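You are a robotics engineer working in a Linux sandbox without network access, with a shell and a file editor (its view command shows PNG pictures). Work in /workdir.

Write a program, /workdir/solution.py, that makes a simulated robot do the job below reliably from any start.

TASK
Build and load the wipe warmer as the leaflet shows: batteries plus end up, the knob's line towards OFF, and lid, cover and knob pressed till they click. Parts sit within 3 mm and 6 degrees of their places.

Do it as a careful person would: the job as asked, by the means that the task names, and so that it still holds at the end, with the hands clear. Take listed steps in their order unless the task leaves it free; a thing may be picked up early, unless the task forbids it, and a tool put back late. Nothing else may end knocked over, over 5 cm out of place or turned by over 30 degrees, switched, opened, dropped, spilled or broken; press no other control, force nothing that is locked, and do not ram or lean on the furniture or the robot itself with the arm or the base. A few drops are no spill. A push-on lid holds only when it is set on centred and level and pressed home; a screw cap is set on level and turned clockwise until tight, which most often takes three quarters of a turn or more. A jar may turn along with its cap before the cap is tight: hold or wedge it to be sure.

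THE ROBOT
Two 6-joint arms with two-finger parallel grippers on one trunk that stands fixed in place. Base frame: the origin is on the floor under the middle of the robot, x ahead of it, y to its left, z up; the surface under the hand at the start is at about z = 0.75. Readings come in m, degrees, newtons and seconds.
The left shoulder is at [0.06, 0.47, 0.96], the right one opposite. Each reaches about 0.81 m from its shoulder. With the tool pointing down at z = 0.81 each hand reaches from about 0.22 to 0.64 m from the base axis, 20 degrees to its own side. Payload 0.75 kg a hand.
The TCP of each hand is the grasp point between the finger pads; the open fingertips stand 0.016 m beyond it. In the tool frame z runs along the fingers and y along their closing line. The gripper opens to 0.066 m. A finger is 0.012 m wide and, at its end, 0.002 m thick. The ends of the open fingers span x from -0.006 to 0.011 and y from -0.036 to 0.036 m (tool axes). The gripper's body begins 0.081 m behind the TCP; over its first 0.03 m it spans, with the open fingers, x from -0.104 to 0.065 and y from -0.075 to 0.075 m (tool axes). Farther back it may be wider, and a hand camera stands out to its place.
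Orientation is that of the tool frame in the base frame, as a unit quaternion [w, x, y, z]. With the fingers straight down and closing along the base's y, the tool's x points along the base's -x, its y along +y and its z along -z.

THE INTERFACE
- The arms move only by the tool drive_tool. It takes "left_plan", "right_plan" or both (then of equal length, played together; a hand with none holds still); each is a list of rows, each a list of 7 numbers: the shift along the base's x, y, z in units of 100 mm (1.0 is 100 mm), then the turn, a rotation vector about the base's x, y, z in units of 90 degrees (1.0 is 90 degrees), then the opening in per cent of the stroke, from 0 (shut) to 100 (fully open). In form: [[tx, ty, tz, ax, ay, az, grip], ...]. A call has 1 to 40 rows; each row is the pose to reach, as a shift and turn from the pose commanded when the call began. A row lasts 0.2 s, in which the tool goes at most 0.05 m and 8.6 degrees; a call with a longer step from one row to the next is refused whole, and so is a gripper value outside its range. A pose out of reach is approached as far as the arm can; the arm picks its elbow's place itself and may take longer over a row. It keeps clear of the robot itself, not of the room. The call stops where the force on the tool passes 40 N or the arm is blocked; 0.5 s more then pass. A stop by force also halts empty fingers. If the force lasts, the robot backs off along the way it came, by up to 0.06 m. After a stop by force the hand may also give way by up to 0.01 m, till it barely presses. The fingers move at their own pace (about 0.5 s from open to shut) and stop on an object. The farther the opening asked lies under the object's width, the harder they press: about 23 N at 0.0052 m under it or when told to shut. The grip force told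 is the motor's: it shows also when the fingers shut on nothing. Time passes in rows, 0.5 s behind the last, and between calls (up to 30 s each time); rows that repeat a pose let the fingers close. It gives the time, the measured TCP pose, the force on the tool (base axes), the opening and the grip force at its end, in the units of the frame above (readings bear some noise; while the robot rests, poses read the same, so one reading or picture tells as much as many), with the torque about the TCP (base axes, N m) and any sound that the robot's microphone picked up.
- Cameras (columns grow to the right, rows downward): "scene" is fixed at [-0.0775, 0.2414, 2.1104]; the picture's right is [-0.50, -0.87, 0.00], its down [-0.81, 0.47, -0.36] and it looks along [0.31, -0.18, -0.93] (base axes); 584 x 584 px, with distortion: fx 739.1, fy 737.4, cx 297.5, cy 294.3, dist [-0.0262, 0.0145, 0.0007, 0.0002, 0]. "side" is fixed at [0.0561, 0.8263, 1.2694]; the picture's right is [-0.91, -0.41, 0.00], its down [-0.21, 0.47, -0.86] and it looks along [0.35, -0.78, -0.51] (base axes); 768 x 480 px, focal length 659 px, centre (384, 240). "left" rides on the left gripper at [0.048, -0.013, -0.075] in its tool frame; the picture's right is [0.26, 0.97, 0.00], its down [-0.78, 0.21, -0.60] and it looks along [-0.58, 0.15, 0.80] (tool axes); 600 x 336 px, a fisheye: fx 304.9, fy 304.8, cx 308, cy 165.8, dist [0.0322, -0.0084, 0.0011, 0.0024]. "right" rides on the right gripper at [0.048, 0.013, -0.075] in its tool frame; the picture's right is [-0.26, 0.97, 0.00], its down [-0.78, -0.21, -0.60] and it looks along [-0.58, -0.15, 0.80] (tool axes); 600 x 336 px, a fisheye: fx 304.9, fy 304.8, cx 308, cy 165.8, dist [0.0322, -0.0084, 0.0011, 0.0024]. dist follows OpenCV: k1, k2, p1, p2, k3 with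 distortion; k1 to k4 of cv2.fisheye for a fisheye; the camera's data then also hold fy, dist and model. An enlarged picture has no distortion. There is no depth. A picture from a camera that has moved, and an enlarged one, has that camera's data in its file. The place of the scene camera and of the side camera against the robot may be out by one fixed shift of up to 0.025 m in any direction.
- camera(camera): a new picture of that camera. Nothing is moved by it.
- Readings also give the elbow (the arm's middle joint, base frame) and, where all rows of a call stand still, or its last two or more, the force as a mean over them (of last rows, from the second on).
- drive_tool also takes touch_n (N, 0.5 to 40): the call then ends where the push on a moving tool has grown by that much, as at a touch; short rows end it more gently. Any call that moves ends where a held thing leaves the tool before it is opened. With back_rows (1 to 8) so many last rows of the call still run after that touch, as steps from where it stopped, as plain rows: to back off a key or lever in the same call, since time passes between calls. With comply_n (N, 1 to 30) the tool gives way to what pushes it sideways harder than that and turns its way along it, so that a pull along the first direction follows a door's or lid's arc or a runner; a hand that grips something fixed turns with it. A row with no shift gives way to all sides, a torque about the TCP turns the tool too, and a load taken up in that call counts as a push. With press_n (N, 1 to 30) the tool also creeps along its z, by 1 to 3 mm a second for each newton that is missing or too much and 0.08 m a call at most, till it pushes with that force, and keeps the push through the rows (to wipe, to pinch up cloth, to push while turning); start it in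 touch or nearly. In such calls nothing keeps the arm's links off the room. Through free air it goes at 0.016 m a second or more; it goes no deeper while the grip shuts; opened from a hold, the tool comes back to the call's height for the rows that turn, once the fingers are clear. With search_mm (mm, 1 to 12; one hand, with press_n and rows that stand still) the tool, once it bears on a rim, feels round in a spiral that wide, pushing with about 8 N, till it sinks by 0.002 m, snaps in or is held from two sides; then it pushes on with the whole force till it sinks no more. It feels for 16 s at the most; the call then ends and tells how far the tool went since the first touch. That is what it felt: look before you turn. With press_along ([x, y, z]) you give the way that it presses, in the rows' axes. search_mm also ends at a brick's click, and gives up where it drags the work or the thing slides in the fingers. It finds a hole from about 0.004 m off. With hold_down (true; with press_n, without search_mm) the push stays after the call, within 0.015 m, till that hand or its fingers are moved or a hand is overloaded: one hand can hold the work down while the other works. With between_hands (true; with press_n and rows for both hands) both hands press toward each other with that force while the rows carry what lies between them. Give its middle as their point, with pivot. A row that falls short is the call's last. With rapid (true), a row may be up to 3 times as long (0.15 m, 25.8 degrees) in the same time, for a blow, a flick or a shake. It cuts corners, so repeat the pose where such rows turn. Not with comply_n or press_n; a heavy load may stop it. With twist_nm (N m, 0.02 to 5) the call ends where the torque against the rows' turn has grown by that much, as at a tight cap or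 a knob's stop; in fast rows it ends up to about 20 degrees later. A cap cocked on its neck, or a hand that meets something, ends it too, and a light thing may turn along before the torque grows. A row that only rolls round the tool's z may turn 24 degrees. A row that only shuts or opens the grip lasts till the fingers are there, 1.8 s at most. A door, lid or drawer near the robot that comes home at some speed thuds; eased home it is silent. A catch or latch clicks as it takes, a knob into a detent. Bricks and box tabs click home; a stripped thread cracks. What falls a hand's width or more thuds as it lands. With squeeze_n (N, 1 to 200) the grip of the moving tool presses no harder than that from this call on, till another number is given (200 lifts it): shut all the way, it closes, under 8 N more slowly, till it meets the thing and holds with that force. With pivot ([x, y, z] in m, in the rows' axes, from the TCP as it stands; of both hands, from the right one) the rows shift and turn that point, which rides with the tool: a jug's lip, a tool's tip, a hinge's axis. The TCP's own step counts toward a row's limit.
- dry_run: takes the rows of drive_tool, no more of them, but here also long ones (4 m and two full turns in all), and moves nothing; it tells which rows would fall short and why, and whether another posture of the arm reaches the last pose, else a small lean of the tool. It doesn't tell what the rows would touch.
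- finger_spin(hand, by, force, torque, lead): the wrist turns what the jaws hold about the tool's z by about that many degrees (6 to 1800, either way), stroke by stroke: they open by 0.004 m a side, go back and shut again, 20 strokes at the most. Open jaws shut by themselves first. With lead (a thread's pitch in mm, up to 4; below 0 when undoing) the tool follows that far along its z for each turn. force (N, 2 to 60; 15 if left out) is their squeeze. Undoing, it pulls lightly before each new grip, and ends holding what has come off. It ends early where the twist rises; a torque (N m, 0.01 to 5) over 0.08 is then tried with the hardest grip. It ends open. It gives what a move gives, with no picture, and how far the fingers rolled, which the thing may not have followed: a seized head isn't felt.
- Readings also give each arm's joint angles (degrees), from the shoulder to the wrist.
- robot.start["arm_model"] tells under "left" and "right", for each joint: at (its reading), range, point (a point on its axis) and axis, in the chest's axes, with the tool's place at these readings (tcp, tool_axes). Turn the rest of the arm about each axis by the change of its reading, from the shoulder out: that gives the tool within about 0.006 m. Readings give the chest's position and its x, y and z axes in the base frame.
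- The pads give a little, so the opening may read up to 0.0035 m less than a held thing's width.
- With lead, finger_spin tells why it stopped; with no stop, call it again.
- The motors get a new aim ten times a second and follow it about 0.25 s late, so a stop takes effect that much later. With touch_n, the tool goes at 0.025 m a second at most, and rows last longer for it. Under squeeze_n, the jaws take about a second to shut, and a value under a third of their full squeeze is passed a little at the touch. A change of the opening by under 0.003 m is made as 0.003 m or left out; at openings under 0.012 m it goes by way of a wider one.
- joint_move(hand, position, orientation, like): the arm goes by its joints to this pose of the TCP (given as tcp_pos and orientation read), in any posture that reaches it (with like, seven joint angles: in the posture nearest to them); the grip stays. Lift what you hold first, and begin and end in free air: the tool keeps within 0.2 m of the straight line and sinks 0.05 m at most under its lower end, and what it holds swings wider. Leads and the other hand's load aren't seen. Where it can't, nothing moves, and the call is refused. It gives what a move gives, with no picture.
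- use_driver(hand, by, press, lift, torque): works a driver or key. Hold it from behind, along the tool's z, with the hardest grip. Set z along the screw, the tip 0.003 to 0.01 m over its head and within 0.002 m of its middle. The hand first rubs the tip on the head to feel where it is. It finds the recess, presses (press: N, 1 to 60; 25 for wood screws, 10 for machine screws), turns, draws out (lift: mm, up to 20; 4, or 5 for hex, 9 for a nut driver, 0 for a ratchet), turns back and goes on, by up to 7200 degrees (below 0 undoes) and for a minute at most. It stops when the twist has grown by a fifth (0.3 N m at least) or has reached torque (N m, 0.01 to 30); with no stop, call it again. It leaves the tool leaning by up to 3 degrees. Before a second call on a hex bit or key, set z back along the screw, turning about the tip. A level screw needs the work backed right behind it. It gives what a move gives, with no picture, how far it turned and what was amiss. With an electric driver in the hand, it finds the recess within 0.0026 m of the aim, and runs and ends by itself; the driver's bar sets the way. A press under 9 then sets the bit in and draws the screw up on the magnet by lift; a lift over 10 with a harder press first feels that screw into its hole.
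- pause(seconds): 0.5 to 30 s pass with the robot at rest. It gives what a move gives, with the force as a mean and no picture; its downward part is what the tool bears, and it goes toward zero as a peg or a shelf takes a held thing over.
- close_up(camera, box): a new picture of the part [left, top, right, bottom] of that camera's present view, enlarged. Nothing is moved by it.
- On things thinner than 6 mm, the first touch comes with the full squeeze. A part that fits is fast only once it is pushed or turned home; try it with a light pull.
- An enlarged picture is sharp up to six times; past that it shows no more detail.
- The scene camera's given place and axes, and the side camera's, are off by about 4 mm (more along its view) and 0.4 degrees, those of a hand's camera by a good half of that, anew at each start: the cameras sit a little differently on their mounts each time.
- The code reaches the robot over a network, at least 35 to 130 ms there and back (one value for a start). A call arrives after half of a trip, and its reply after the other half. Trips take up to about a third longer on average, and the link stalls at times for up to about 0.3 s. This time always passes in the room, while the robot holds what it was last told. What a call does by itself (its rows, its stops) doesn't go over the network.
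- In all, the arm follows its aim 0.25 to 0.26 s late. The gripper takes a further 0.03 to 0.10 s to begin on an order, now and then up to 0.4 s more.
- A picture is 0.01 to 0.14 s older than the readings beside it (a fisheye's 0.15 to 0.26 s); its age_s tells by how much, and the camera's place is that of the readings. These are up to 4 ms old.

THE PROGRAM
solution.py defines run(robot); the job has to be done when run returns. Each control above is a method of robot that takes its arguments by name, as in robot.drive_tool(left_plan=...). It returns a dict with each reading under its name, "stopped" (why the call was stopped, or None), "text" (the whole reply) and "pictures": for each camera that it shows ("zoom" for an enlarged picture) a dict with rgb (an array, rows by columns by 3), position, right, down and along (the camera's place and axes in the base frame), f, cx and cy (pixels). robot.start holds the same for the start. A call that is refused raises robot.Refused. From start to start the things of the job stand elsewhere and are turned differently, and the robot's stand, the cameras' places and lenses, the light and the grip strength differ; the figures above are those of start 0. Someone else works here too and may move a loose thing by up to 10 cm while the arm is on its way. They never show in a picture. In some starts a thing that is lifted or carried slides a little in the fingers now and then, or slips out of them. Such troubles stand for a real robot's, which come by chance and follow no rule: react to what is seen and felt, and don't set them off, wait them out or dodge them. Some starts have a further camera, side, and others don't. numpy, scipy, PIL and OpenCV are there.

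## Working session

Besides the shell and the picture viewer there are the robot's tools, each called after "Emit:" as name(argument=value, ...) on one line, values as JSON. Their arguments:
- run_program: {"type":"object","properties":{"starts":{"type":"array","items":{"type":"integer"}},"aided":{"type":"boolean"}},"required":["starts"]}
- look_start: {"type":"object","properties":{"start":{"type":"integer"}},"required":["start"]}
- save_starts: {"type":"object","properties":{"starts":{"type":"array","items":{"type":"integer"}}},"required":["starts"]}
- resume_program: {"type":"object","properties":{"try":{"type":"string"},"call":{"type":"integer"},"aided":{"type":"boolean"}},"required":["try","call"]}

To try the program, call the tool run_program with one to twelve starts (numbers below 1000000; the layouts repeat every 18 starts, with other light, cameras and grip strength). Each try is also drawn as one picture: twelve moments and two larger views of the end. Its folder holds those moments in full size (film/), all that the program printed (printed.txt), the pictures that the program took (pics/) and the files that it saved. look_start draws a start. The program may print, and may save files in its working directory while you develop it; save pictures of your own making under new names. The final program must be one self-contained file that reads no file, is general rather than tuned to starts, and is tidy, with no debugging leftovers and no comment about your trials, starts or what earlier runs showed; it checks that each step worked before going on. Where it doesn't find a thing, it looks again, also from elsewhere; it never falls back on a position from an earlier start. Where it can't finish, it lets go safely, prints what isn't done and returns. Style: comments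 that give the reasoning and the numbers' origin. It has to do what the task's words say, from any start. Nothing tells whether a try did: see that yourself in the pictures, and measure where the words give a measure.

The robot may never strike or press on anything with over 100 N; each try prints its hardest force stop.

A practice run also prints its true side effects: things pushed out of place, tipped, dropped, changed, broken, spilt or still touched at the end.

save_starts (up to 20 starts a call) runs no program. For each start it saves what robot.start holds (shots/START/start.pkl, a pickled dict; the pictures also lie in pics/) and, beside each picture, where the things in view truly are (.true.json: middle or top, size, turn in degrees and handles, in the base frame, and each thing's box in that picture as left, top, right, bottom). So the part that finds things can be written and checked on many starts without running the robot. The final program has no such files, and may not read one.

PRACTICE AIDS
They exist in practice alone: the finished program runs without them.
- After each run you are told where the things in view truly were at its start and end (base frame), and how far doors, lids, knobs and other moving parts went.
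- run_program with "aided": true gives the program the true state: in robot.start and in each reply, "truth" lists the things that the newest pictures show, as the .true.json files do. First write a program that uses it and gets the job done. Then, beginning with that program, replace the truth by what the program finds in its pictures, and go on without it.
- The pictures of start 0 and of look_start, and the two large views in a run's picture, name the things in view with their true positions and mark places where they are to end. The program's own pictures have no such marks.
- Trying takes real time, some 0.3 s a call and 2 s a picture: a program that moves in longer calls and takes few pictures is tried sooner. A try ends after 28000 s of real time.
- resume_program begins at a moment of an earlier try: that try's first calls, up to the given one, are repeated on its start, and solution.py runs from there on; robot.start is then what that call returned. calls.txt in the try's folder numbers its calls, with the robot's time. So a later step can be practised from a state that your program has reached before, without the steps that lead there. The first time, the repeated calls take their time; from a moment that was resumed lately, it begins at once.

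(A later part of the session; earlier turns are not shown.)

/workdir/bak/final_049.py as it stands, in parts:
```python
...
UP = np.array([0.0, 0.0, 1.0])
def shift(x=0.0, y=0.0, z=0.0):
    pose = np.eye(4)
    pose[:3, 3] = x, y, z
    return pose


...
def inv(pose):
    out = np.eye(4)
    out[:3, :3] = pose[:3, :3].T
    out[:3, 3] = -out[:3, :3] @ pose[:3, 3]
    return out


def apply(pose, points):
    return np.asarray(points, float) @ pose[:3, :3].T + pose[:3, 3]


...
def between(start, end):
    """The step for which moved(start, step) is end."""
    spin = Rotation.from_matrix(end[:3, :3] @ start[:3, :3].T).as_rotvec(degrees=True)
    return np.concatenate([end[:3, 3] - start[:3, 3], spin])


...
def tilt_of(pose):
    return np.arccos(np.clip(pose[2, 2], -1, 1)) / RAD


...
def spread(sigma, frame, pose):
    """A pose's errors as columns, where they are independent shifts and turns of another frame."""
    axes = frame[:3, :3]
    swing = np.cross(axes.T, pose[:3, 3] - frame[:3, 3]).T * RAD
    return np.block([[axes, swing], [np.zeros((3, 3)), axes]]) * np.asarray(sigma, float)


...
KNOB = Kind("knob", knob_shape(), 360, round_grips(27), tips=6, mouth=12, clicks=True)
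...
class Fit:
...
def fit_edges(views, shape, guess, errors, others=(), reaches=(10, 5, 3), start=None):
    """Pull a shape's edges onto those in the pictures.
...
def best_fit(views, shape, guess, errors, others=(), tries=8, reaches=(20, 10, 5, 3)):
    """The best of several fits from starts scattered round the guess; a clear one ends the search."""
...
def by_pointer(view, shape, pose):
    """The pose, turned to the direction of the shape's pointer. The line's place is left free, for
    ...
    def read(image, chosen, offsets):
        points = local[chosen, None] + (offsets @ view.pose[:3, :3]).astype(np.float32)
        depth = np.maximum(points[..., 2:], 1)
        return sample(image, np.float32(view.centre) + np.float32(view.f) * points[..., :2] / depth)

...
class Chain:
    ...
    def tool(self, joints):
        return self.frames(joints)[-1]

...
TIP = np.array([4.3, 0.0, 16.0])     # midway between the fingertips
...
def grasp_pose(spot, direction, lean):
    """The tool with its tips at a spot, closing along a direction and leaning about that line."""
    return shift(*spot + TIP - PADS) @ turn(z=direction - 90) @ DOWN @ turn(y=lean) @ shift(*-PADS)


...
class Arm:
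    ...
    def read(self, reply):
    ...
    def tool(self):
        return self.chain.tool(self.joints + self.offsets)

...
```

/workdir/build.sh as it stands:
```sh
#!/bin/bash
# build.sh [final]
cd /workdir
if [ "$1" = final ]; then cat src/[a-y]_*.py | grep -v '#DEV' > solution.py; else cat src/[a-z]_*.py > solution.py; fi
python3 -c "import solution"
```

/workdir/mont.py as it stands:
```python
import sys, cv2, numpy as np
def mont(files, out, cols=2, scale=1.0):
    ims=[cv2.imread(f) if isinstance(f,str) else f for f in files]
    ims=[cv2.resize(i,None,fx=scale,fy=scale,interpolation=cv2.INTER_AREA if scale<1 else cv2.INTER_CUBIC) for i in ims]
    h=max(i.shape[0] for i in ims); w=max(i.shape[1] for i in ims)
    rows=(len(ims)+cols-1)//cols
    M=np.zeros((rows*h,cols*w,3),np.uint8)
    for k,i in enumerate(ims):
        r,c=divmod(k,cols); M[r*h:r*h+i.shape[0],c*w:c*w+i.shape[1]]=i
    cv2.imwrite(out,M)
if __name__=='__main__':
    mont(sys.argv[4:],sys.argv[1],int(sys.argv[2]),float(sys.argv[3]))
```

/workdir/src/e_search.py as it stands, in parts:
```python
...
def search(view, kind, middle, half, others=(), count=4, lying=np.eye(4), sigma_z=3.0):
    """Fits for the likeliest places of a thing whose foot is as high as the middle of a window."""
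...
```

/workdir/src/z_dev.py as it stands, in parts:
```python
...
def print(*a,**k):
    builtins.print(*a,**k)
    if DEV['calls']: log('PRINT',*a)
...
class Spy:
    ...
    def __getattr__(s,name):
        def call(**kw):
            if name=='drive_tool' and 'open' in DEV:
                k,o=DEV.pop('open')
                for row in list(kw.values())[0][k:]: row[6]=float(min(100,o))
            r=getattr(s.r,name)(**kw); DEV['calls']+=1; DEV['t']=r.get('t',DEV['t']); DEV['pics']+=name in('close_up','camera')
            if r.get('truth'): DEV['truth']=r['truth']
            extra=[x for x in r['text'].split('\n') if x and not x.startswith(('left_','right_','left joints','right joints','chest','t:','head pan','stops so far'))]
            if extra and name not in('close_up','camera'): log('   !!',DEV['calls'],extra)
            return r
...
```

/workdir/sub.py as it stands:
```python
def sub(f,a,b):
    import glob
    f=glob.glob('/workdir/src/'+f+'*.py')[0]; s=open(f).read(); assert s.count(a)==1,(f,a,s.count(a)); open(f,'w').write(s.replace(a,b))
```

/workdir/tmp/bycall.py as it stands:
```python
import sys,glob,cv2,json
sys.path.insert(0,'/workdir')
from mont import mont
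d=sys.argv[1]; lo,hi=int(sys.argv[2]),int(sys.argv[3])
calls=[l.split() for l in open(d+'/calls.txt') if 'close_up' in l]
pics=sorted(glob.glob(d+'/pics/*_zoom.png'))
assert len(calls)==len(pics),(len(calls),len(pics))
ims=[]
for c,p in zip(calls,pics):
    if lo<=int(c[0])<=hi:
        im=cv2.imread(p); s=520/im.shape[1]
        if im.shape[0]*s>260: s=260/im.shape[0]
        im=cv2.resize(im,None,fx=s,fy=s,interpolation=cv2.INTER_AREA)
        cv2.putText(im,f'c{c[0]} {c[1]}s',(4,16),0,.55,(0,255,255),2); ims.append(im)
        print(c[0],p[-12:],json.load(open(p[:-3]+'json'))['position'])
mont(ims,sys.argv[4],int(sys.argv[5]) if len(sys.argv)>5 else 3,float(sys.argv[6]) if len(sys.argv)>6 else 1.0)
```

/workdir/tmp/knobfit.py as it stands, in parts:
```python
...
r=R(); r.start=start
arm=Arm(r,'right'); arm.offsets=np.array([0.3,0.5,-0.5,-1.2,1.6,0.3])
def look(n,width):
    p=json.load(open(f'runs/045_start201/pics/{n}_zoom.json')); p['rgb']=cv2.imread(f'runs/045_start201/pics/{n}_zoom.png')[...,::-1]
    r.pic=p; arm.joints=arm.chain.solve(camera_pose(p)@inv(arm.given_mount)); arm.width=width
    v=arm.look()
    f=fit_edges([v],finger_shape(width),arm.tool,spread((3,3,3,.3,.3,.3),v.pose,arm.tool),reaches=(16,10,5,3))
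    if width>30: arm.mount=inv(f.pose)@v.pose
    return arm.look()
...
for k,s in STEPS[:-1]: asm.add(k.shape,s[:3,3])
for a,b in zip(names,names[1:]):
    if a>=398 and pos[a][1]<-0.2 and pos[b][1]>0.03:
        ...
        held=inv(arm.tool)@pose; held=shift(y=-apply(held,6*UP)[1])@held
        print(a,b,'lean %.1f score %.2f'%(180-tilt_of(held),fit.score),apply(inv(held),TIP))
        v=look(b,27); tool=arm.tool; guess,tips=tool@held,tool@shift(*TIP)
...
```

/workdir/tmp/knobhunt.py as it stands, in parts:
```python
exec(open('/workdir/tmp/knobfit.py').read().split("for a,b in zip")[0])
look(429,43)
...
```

View /workdir/tmp/s219.png

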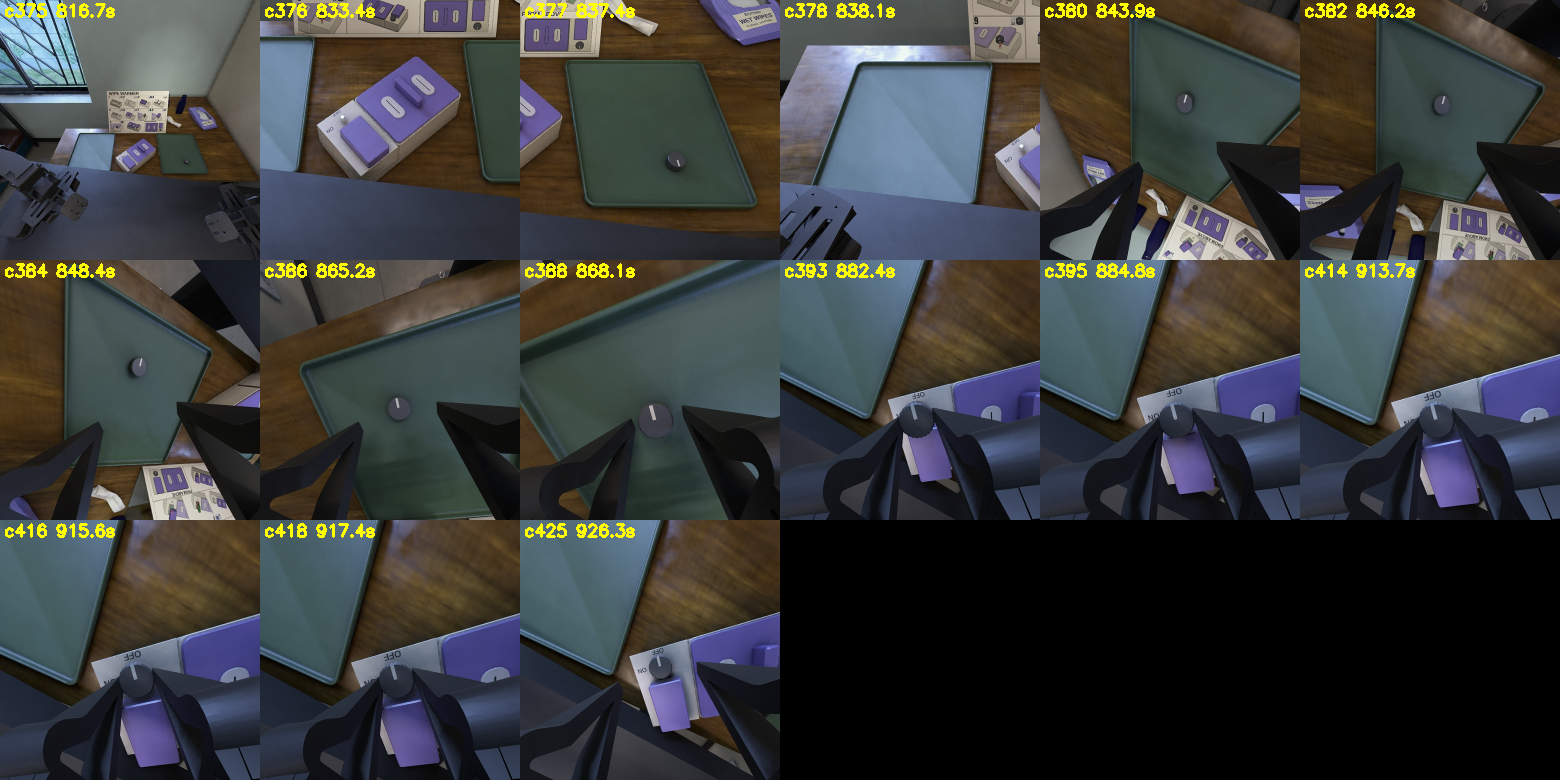

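```bash
cd /workdir && cat > solution.py <<'E'
def run(robot):
    r = robot.start
    print(r["t"], r.get("right_tcp_pos"), r.get("right_orientation"), r["right_wrist_force"], r["right_grip_width"], [(t["centre"], t["yaw"], t["tilt"]) for t in r["truth"] if t["name"] == "battery"])
E
python3 tmp/bycall.py runs/049_start219 335 362 tmp/s219.png 6 1.0 | tr '\n' ';'; sed -n 335,368p runs/049_start219/calls.txt | tr '\n' ';' | sed 's/drive_tool/d/g; s/close_up/PIC/g'
```

```text
340 382_zoom.png [0.1984, 0.0563, 0.9102];349 391_zoom.png [0.1983, 0.0554, 0.9617];351 393_zoom.png [0.3007, -0.2551, 0.9191];354 396_zoom.png [0.3004, -0.2515, 0.8619];359 401_zoom.png [0.3039, 0.1277, 0.9581];361 404_zoom.png [0.2975, 0.123, 0.9369];335 737.0 s d;336 738.3 s d;337 739.8 s d;338 742.2 s d;339 743.8 s d;340 743.9 s PIC;341 745.6 s d;342 747.2 s d;343 748.8 s d;344 750.4 s d;345 751.5 s d;346 753.3 s d;347 754.7 s d;348 755.9 s d;349 755.9 s PIC;350 760.9 s d;351 761.0 s PIC;352 763.8 s d;353 765.2 s d;354 765.2 s PIC;355 766.9 s d;356 769.1 s d;357 777.8 s d;358 779.6 s d;359 779.6 s PIC;360 782.0 s d;361 782.0 s PIC;362 783.6 s d;363 785.8 s d;364 787.6 s d;365 789.2 s d;366 790.8 s d;367 793.1 s d;368 801.8 s d;
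```

Emit:
resume_program(try="049_start211", call=212, aided=true)

```text
start 211: the program ran to its end; ended at 431 s after 0 calls; force stops 1, the hardest at 42 N; side effects: none; picture: runs/051_start211/film.png
truly, at the start (base frame, m): warmer housing middle [0.404, -0.032, 0.788], turned -94.0 degrees; heater plate middle [0.401, 0.319, 0.767], turned -95.0 degrees; twin tub middle [0.54, 0.305, 0.776], turned -95.0 degrees; wipe stack middle [0.389, 0.187, 0.769], turned -95.0 degrees; press plate middle [0.303, -0.428, 0.761], turned -98.0 degrees; wipe stack middle [0.528, 0.174, 0.769], turned -95.0 degrees; press plate middle [0.442, -0.447, 0.761], turned -98.0 degrees; battery middle [0.295, -0.237, 0.779], turned -98.0 degrees; battery middle [0.359, -0.246, 0.779], turned -98.0 degrees; warmer lid middle [0.463, -0.313, 0.77], turned -98.0 degrees; battery cover middle [0.316, -0.302, 0.764], turned -98.0 degrees; heat knob middle [0.307, -0.365, 0.763], turned -98.0 degrees; parts tray middle [0.385, -0.35, 0.757], turned -98.0 degrees; wet wipe middle [0.683, -0.347, 0.759], its own corners [[0.696, -0.329, 0.756], [0.733, -0.31, 0.753], [0.63, -0.389, 0.772], [0.637, -0.402, 0.75]], 27% lying open; parts tray middle [0.466, 0.262, 0.757], turned -95.0 degrees; navy bottle lid middle [0.791, -0.437, 0.922], turned to -0.0 degrees (shut 0.0, open 150.0)
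truly, at the end (base frame, m): warmer housing middle [0.404, -0.032, 0.788], turned -94.0 degrees; battery middle [0.317, -0.254, 0.779], turned -101.0 degrees; battery middle [0.359, -0.246, 0.779], turned -98.0 degrees; warmer lid middle [0.406, 0.006, 0.824], turned -94.0 degrees; battery cover middle [0.316, -0.302, 0.764], turned -98.0 degrees; heat knob middle [0.307, -0.365, 0.763], turned -98.0 degrees; parts tray middle [0.385, -0.35, 0.757], turned -98.0 degrees; wet wipe middle [0.683, -0.347, 0.759], its own corners [[0.696, -0.329, 0.756], [0.733, -0.31, 0.753], [0.63, -0.389, 0.772], [0.637, -0.402, 0.75]], 27% lying open; wipe warmer leaflet middle [0.686, -0.06, 0.883], turned -95.0 degrees
truly, parts that move: navy bottle lid turns from 0 (shut) to 150 (open) degrees: -0 at the start, -0 to -0 on the way, -0 at the end
430.7 [0.2994, -0.2293, 0.8184] [0.011, -0.329, 0.944, 0.009] [-0.8, -1.7, 5.8] 0.0419 [([0.317, -0.254, 0.779], -101.0, 2), ([0.359, -0.246, 0.779], -98.0, 0)]
```

```bash
cd /workdir && cp bak/final_049.py solution.py && cat > tmp/knobfit2.py <<'E'
exec(open('/workdir/tmp/knobfit.py').read().split("for a,b in zip")[0].replace('045_start201','049_start219').replace('arm.offsets=','_='))
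ims=[]
for a,b,c in ((396,401,404),(432,438,440)):
    v=look(a,43)
    g=arm.tool@inv(grasp_pose(6*UP,180,15)); g2=arm.tool@inv(grasp_pose(6*UP,0,15)); gs=[arm.tool@inv(grasp_pose(6*UP,d,l)) for d in (0,180) for l in (12.5,-12.5)]
    gs=[g for g in gs if tilt_of(g)<12]
    fit=max([best_fit([v],KNOB.shape,g,spread((2,2,2,.7,.7,3),g,g),tries=20) for g in gs],key=lambda f:f.merit); pose=by_pointer(v,KNOB.shape,fit.pose)
    held=inv(arm.tool)@pose; held=shift(y=-apply(held,6*UP)[1])@held
    print(a,'lean %.1f score %.2f'%(180-tilt_of(held),fit.score),apply(inv(held),TIP),180-tilt_of(arm.tool))
    ims.append(v.rgb)
    for n in (b,c):
        v=look(n,27); tool=arm.tool; guess,tips=tool@held,tool@shift(*TIP); ims.append(v.rgb)
        fs=[fit_edges([v],KNOB.shape,guess,spread(2.5*np.array([0.6,0.3,0.6,0.5,0.8,80/28]),tips,guess),reaches=(12,5,3))]
        fs+=[best_fit([v],KNOB.shape,guess,spread(sl,tips,guess),(),16,(12,6,3)) for sl in ((1,0.6,5,0.7,1,1.5),(5,0.6,5,1,10,4))]
        for f in fs: print('   ',n,'tool lean %.1f'%(180-tilt_of(tool)),'%.2f'%f.score,between(held,inv(tool)@by_pointer(v,KNOB.shape,f.pose)))
ims=[cv2.resize(i[280:480,200:400,::-1],None,fx=2.5,fy=2.5,interpolation=cv2.INTER_CUBIC) for i in ims]
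cv2.imwrite('tmp/k219.png',(255*(np.vstack([np.hstack(ims[:3]),np.hstack(ims[3:])])/255.)**0.6).astype(np.uint8))
E
python3 tmp/knobfit2.py bak/final_049.py
```

```text
396 lean 13.0 score 0.89 [ 0.  -1.2  5.8] 13.978529517573833
    401 tool lean 15.9 0.88 [ 0.3  1.1 -1.8  1.2 -1.1  0.3]
    401 tool lean 15.9 0.89 [ 0.4  1.3 -2.1  0.7 -0.8  0.2]
    401 tool lean 15.9 0.89 [ 0.3  1.1 -2.   1.  -1.4  0.2]
    404 tool lean 19.4 0.91 [ 0.1  0.8 -0.9  1.7 -0.9  0.5]
    404 tool lean 19.4 0.92 [ 0.2  1.1 -0.9  0.8 -0.4  0.4]
    404 tool lean 19.4 0.89 [-0.1  0.7 -1.1  1.6 -1.9  0.4]
432 lean 12.9 score 0.86 [ 0.  -2.8  5.5] 14.396481173643565
    438 tool lean 16.5 0.91 [ 0.5  1.2 -2.   1.  -1.6  0.2]
    438 tool lean 16.5 0.92 [ 0.7  1.3 -2.2  0.6 -1.2  0.1]
    438 tool lean 16.5 0.90 [ 0.6  1.2 -2.2  0.9 -1.8  0.1]
    440 tool lean 15.0 0.85 [-0.1  0.8 -0.7  1.6 -2.   0.2]
    440 tool lean 15.0 0.85 [ 0.2  1.1 -0.6  0.6 -0.9  0.2]
    440 tool lean 15.0 0.87 [-1.9  0.9 -0.8  0.9 -7.9 -0.7]
```

View /workdir/tmp/k219.png

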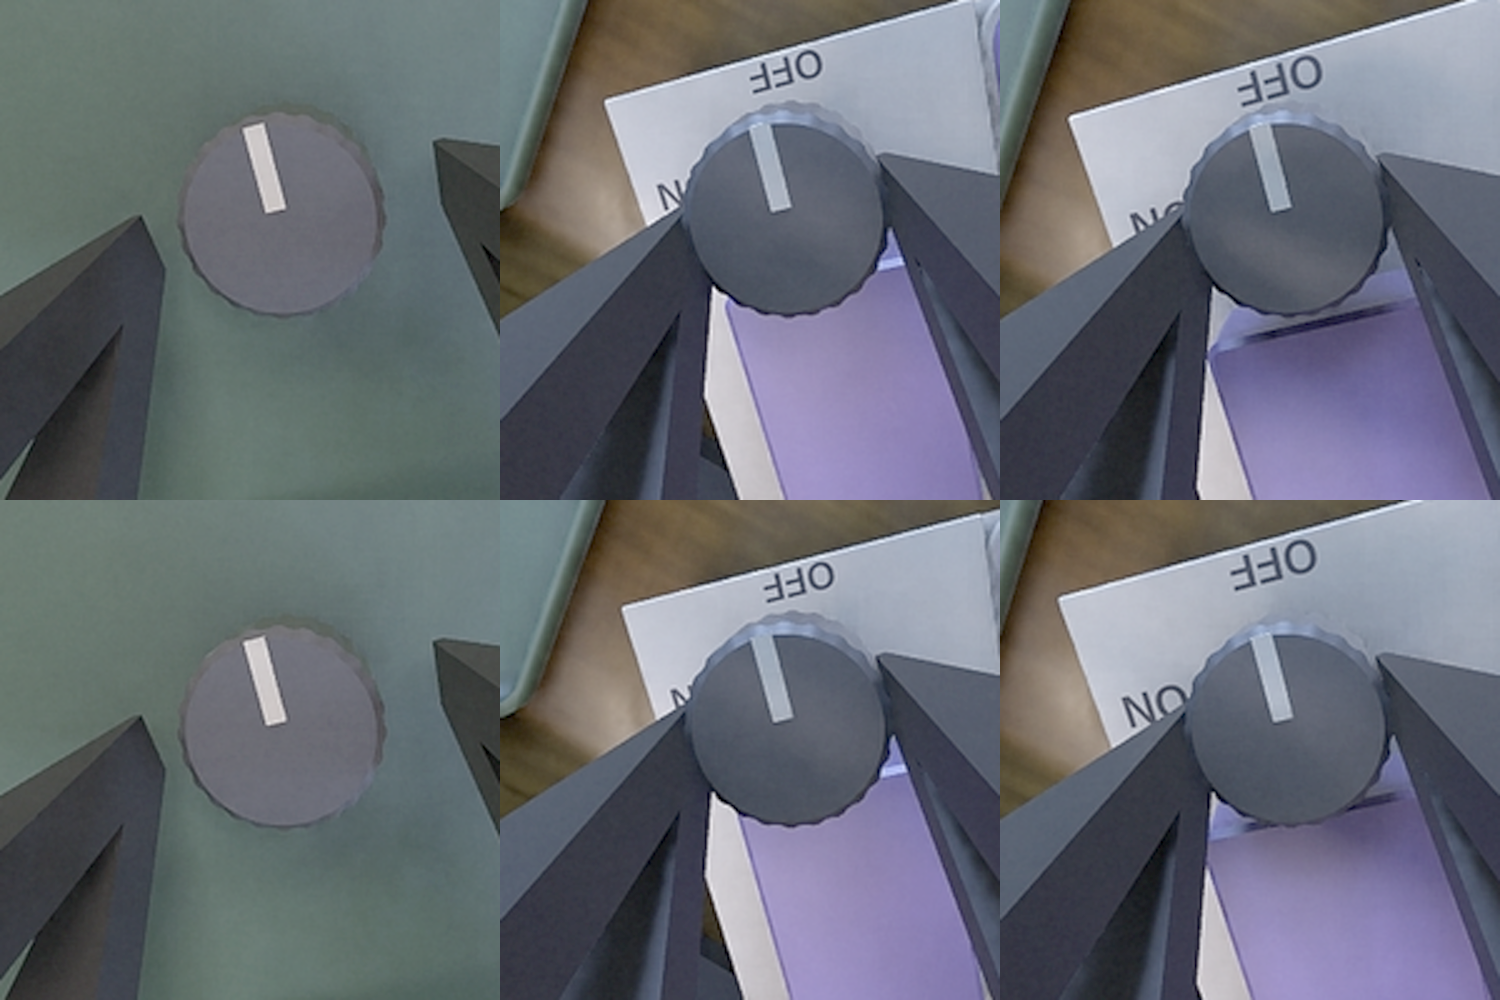

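```bash
cd /workdir && cat > tmp/swing.py <<'E'
import glob,re,collections
n=collections.Counter()
for f in sorted(glob.glob('runs/*/log.txt')):
    if int(f.split('/')[1][:3])<18: continue
    for seg in open(f).read().split('===== ')[1:]:
        kind=re.match(r'(.*?) (left|right)',seg)[1]; n[kind]+=1
        L=seg.splitlines()
        for i,l in enumerate(L):
            m=re.search(r'held ([\d.]+) ([\d.]+) \[(.*?)\]',l)
            if m and abs(float(m[3].split()[4]))>3:
                print(f.split('/')[1],kind,L[i-1].split('far')[-1][:11],m[2],m[3],'|',' '.join(x[:60] for x in re.findall(r'(hop \d|snap|PRINT.*)','\n'.join(L[i:]))[:4]))
print(n)
E
python3 tmp/swing.py | cut -c1-200
```

```text
020_start101 knob c231 536s v 81.59 -0.7 -0.1 1.3 0.5 4. 1.  | hop 0 snap PRINT The wipe warmer is built and loaded.
020_start99 knob  0.80 0.90  81.97 -0.2 -0.1 0.2 -0.1 3.2 0.5 | snap PRINT The wipe warmer is built and loaded.
022_start117 press plate  0.88 0.90  141.24  0.9 0. 1.3 -0.2 4.7 -0.1 | hop 0
022_start120 battery  0.72 0.89  88.09  4.6 0.7 -2. -0.7 6.7 0.9 | hop 3
022_start121 press plate  0.79 0.88  138.42 -1.2 -0.5 -0. 0.3 -4.5 -0.  | hop 0
022_start123 press plate c148 315s v 147.84 -0.1 -0.2 -1.8 0.8 -3.2 0.3 | hop 0
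023_start126 battery cover c348 787s v 86.52 -0.5 -0.1 -0.4 0.2 -3.1 0.1 | hop 0 snap
023_start127 battery  0.50 0.89  90.75  8.1 -0.4 -0.5 0.2 15.1 0.9 | hop 3
023_start129 battery  0.72 0.82  87.32  3.5 0.8 -1.9 -0.6 3.1 0.4 | hop 0 hop 1 hop 2 hop 3
023_start129 knob  0.85 0.91  88.89  -3. -0.2 -0.8 0.4 -11.5 -1.  | snap PRINT The wipe warmer is built and loaded.
023_start131 battery  0.78 0.92  91.00  3.8 -0.2 -0.8 0.2 6.2 0.  | hop 3 hop 4
026_start1014 battery  0.75 0.85  85.99  4.3 0.7 -1.7 -0.3 4.5 -0.3 | hop 0 hop 1 hop 2 hop 3
026_start1015 press plate  0.85 0.88  135.87  0.6 -0.2 2.6 -0.3 4.3 0.2 | hop 0
041_start188 press plate  0.86 0.86  140.62  0.7 -0.2 1.4 -0.4 5.9 -0.4 | hop 0
Counter({'battery': 133, 'press plate': 124, 'wipe stack': 123, 'twin tub': 72, 'heater plate': 62, 'lid': 62, 'knob': 61, 'battery cover': 60})
```

```bash
cd /workdir && python3 - <<'E'
from sub import sub
sub('m_', '''        for slip, gain in (((1, 0.6, 5, 0.7, 1, 1.5), 0.2), ((5, 0.6, 5, 1, 10, 4), 0.38)):
''', '''        swing = 1 if self.kind is KNOB else 10      # the knob is held at its middle; only its glossy side feigns one
        for slip, gain in (((1, 0.6, 5, 0.7, 1, 1.5), 0.2), ((5, 0.6, 5, 1, swing, 4), 0.38)):
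''')
E
./build.sh final && diff bak/final_049.py solution.py; awk 'length>120' solution.py; md5sum solution.py; cp solution.py bak/final_052.py; cp -r src bak/src_052
```

```text
1705c1705,1706
<         for slip, gain in (((1, 0.6, 5, 0.7, 1, 1.5), 0.2), ((5, 0.6, 5, 1, 10, 4), 0.38)):
---
>         swing = 1 if self.kind is KNOB else 10      # the knob is held at its middle; only its glossy side feigns one
>         for slip, gain in (((1, 0.6, 5, 0.7, 1, 1.5), 0.2), ((5, 0.6, 5, 1, swing, 4), 0.38)):
3d6d0d501cefd9725415c0b4d95a3e94  solution.py
```

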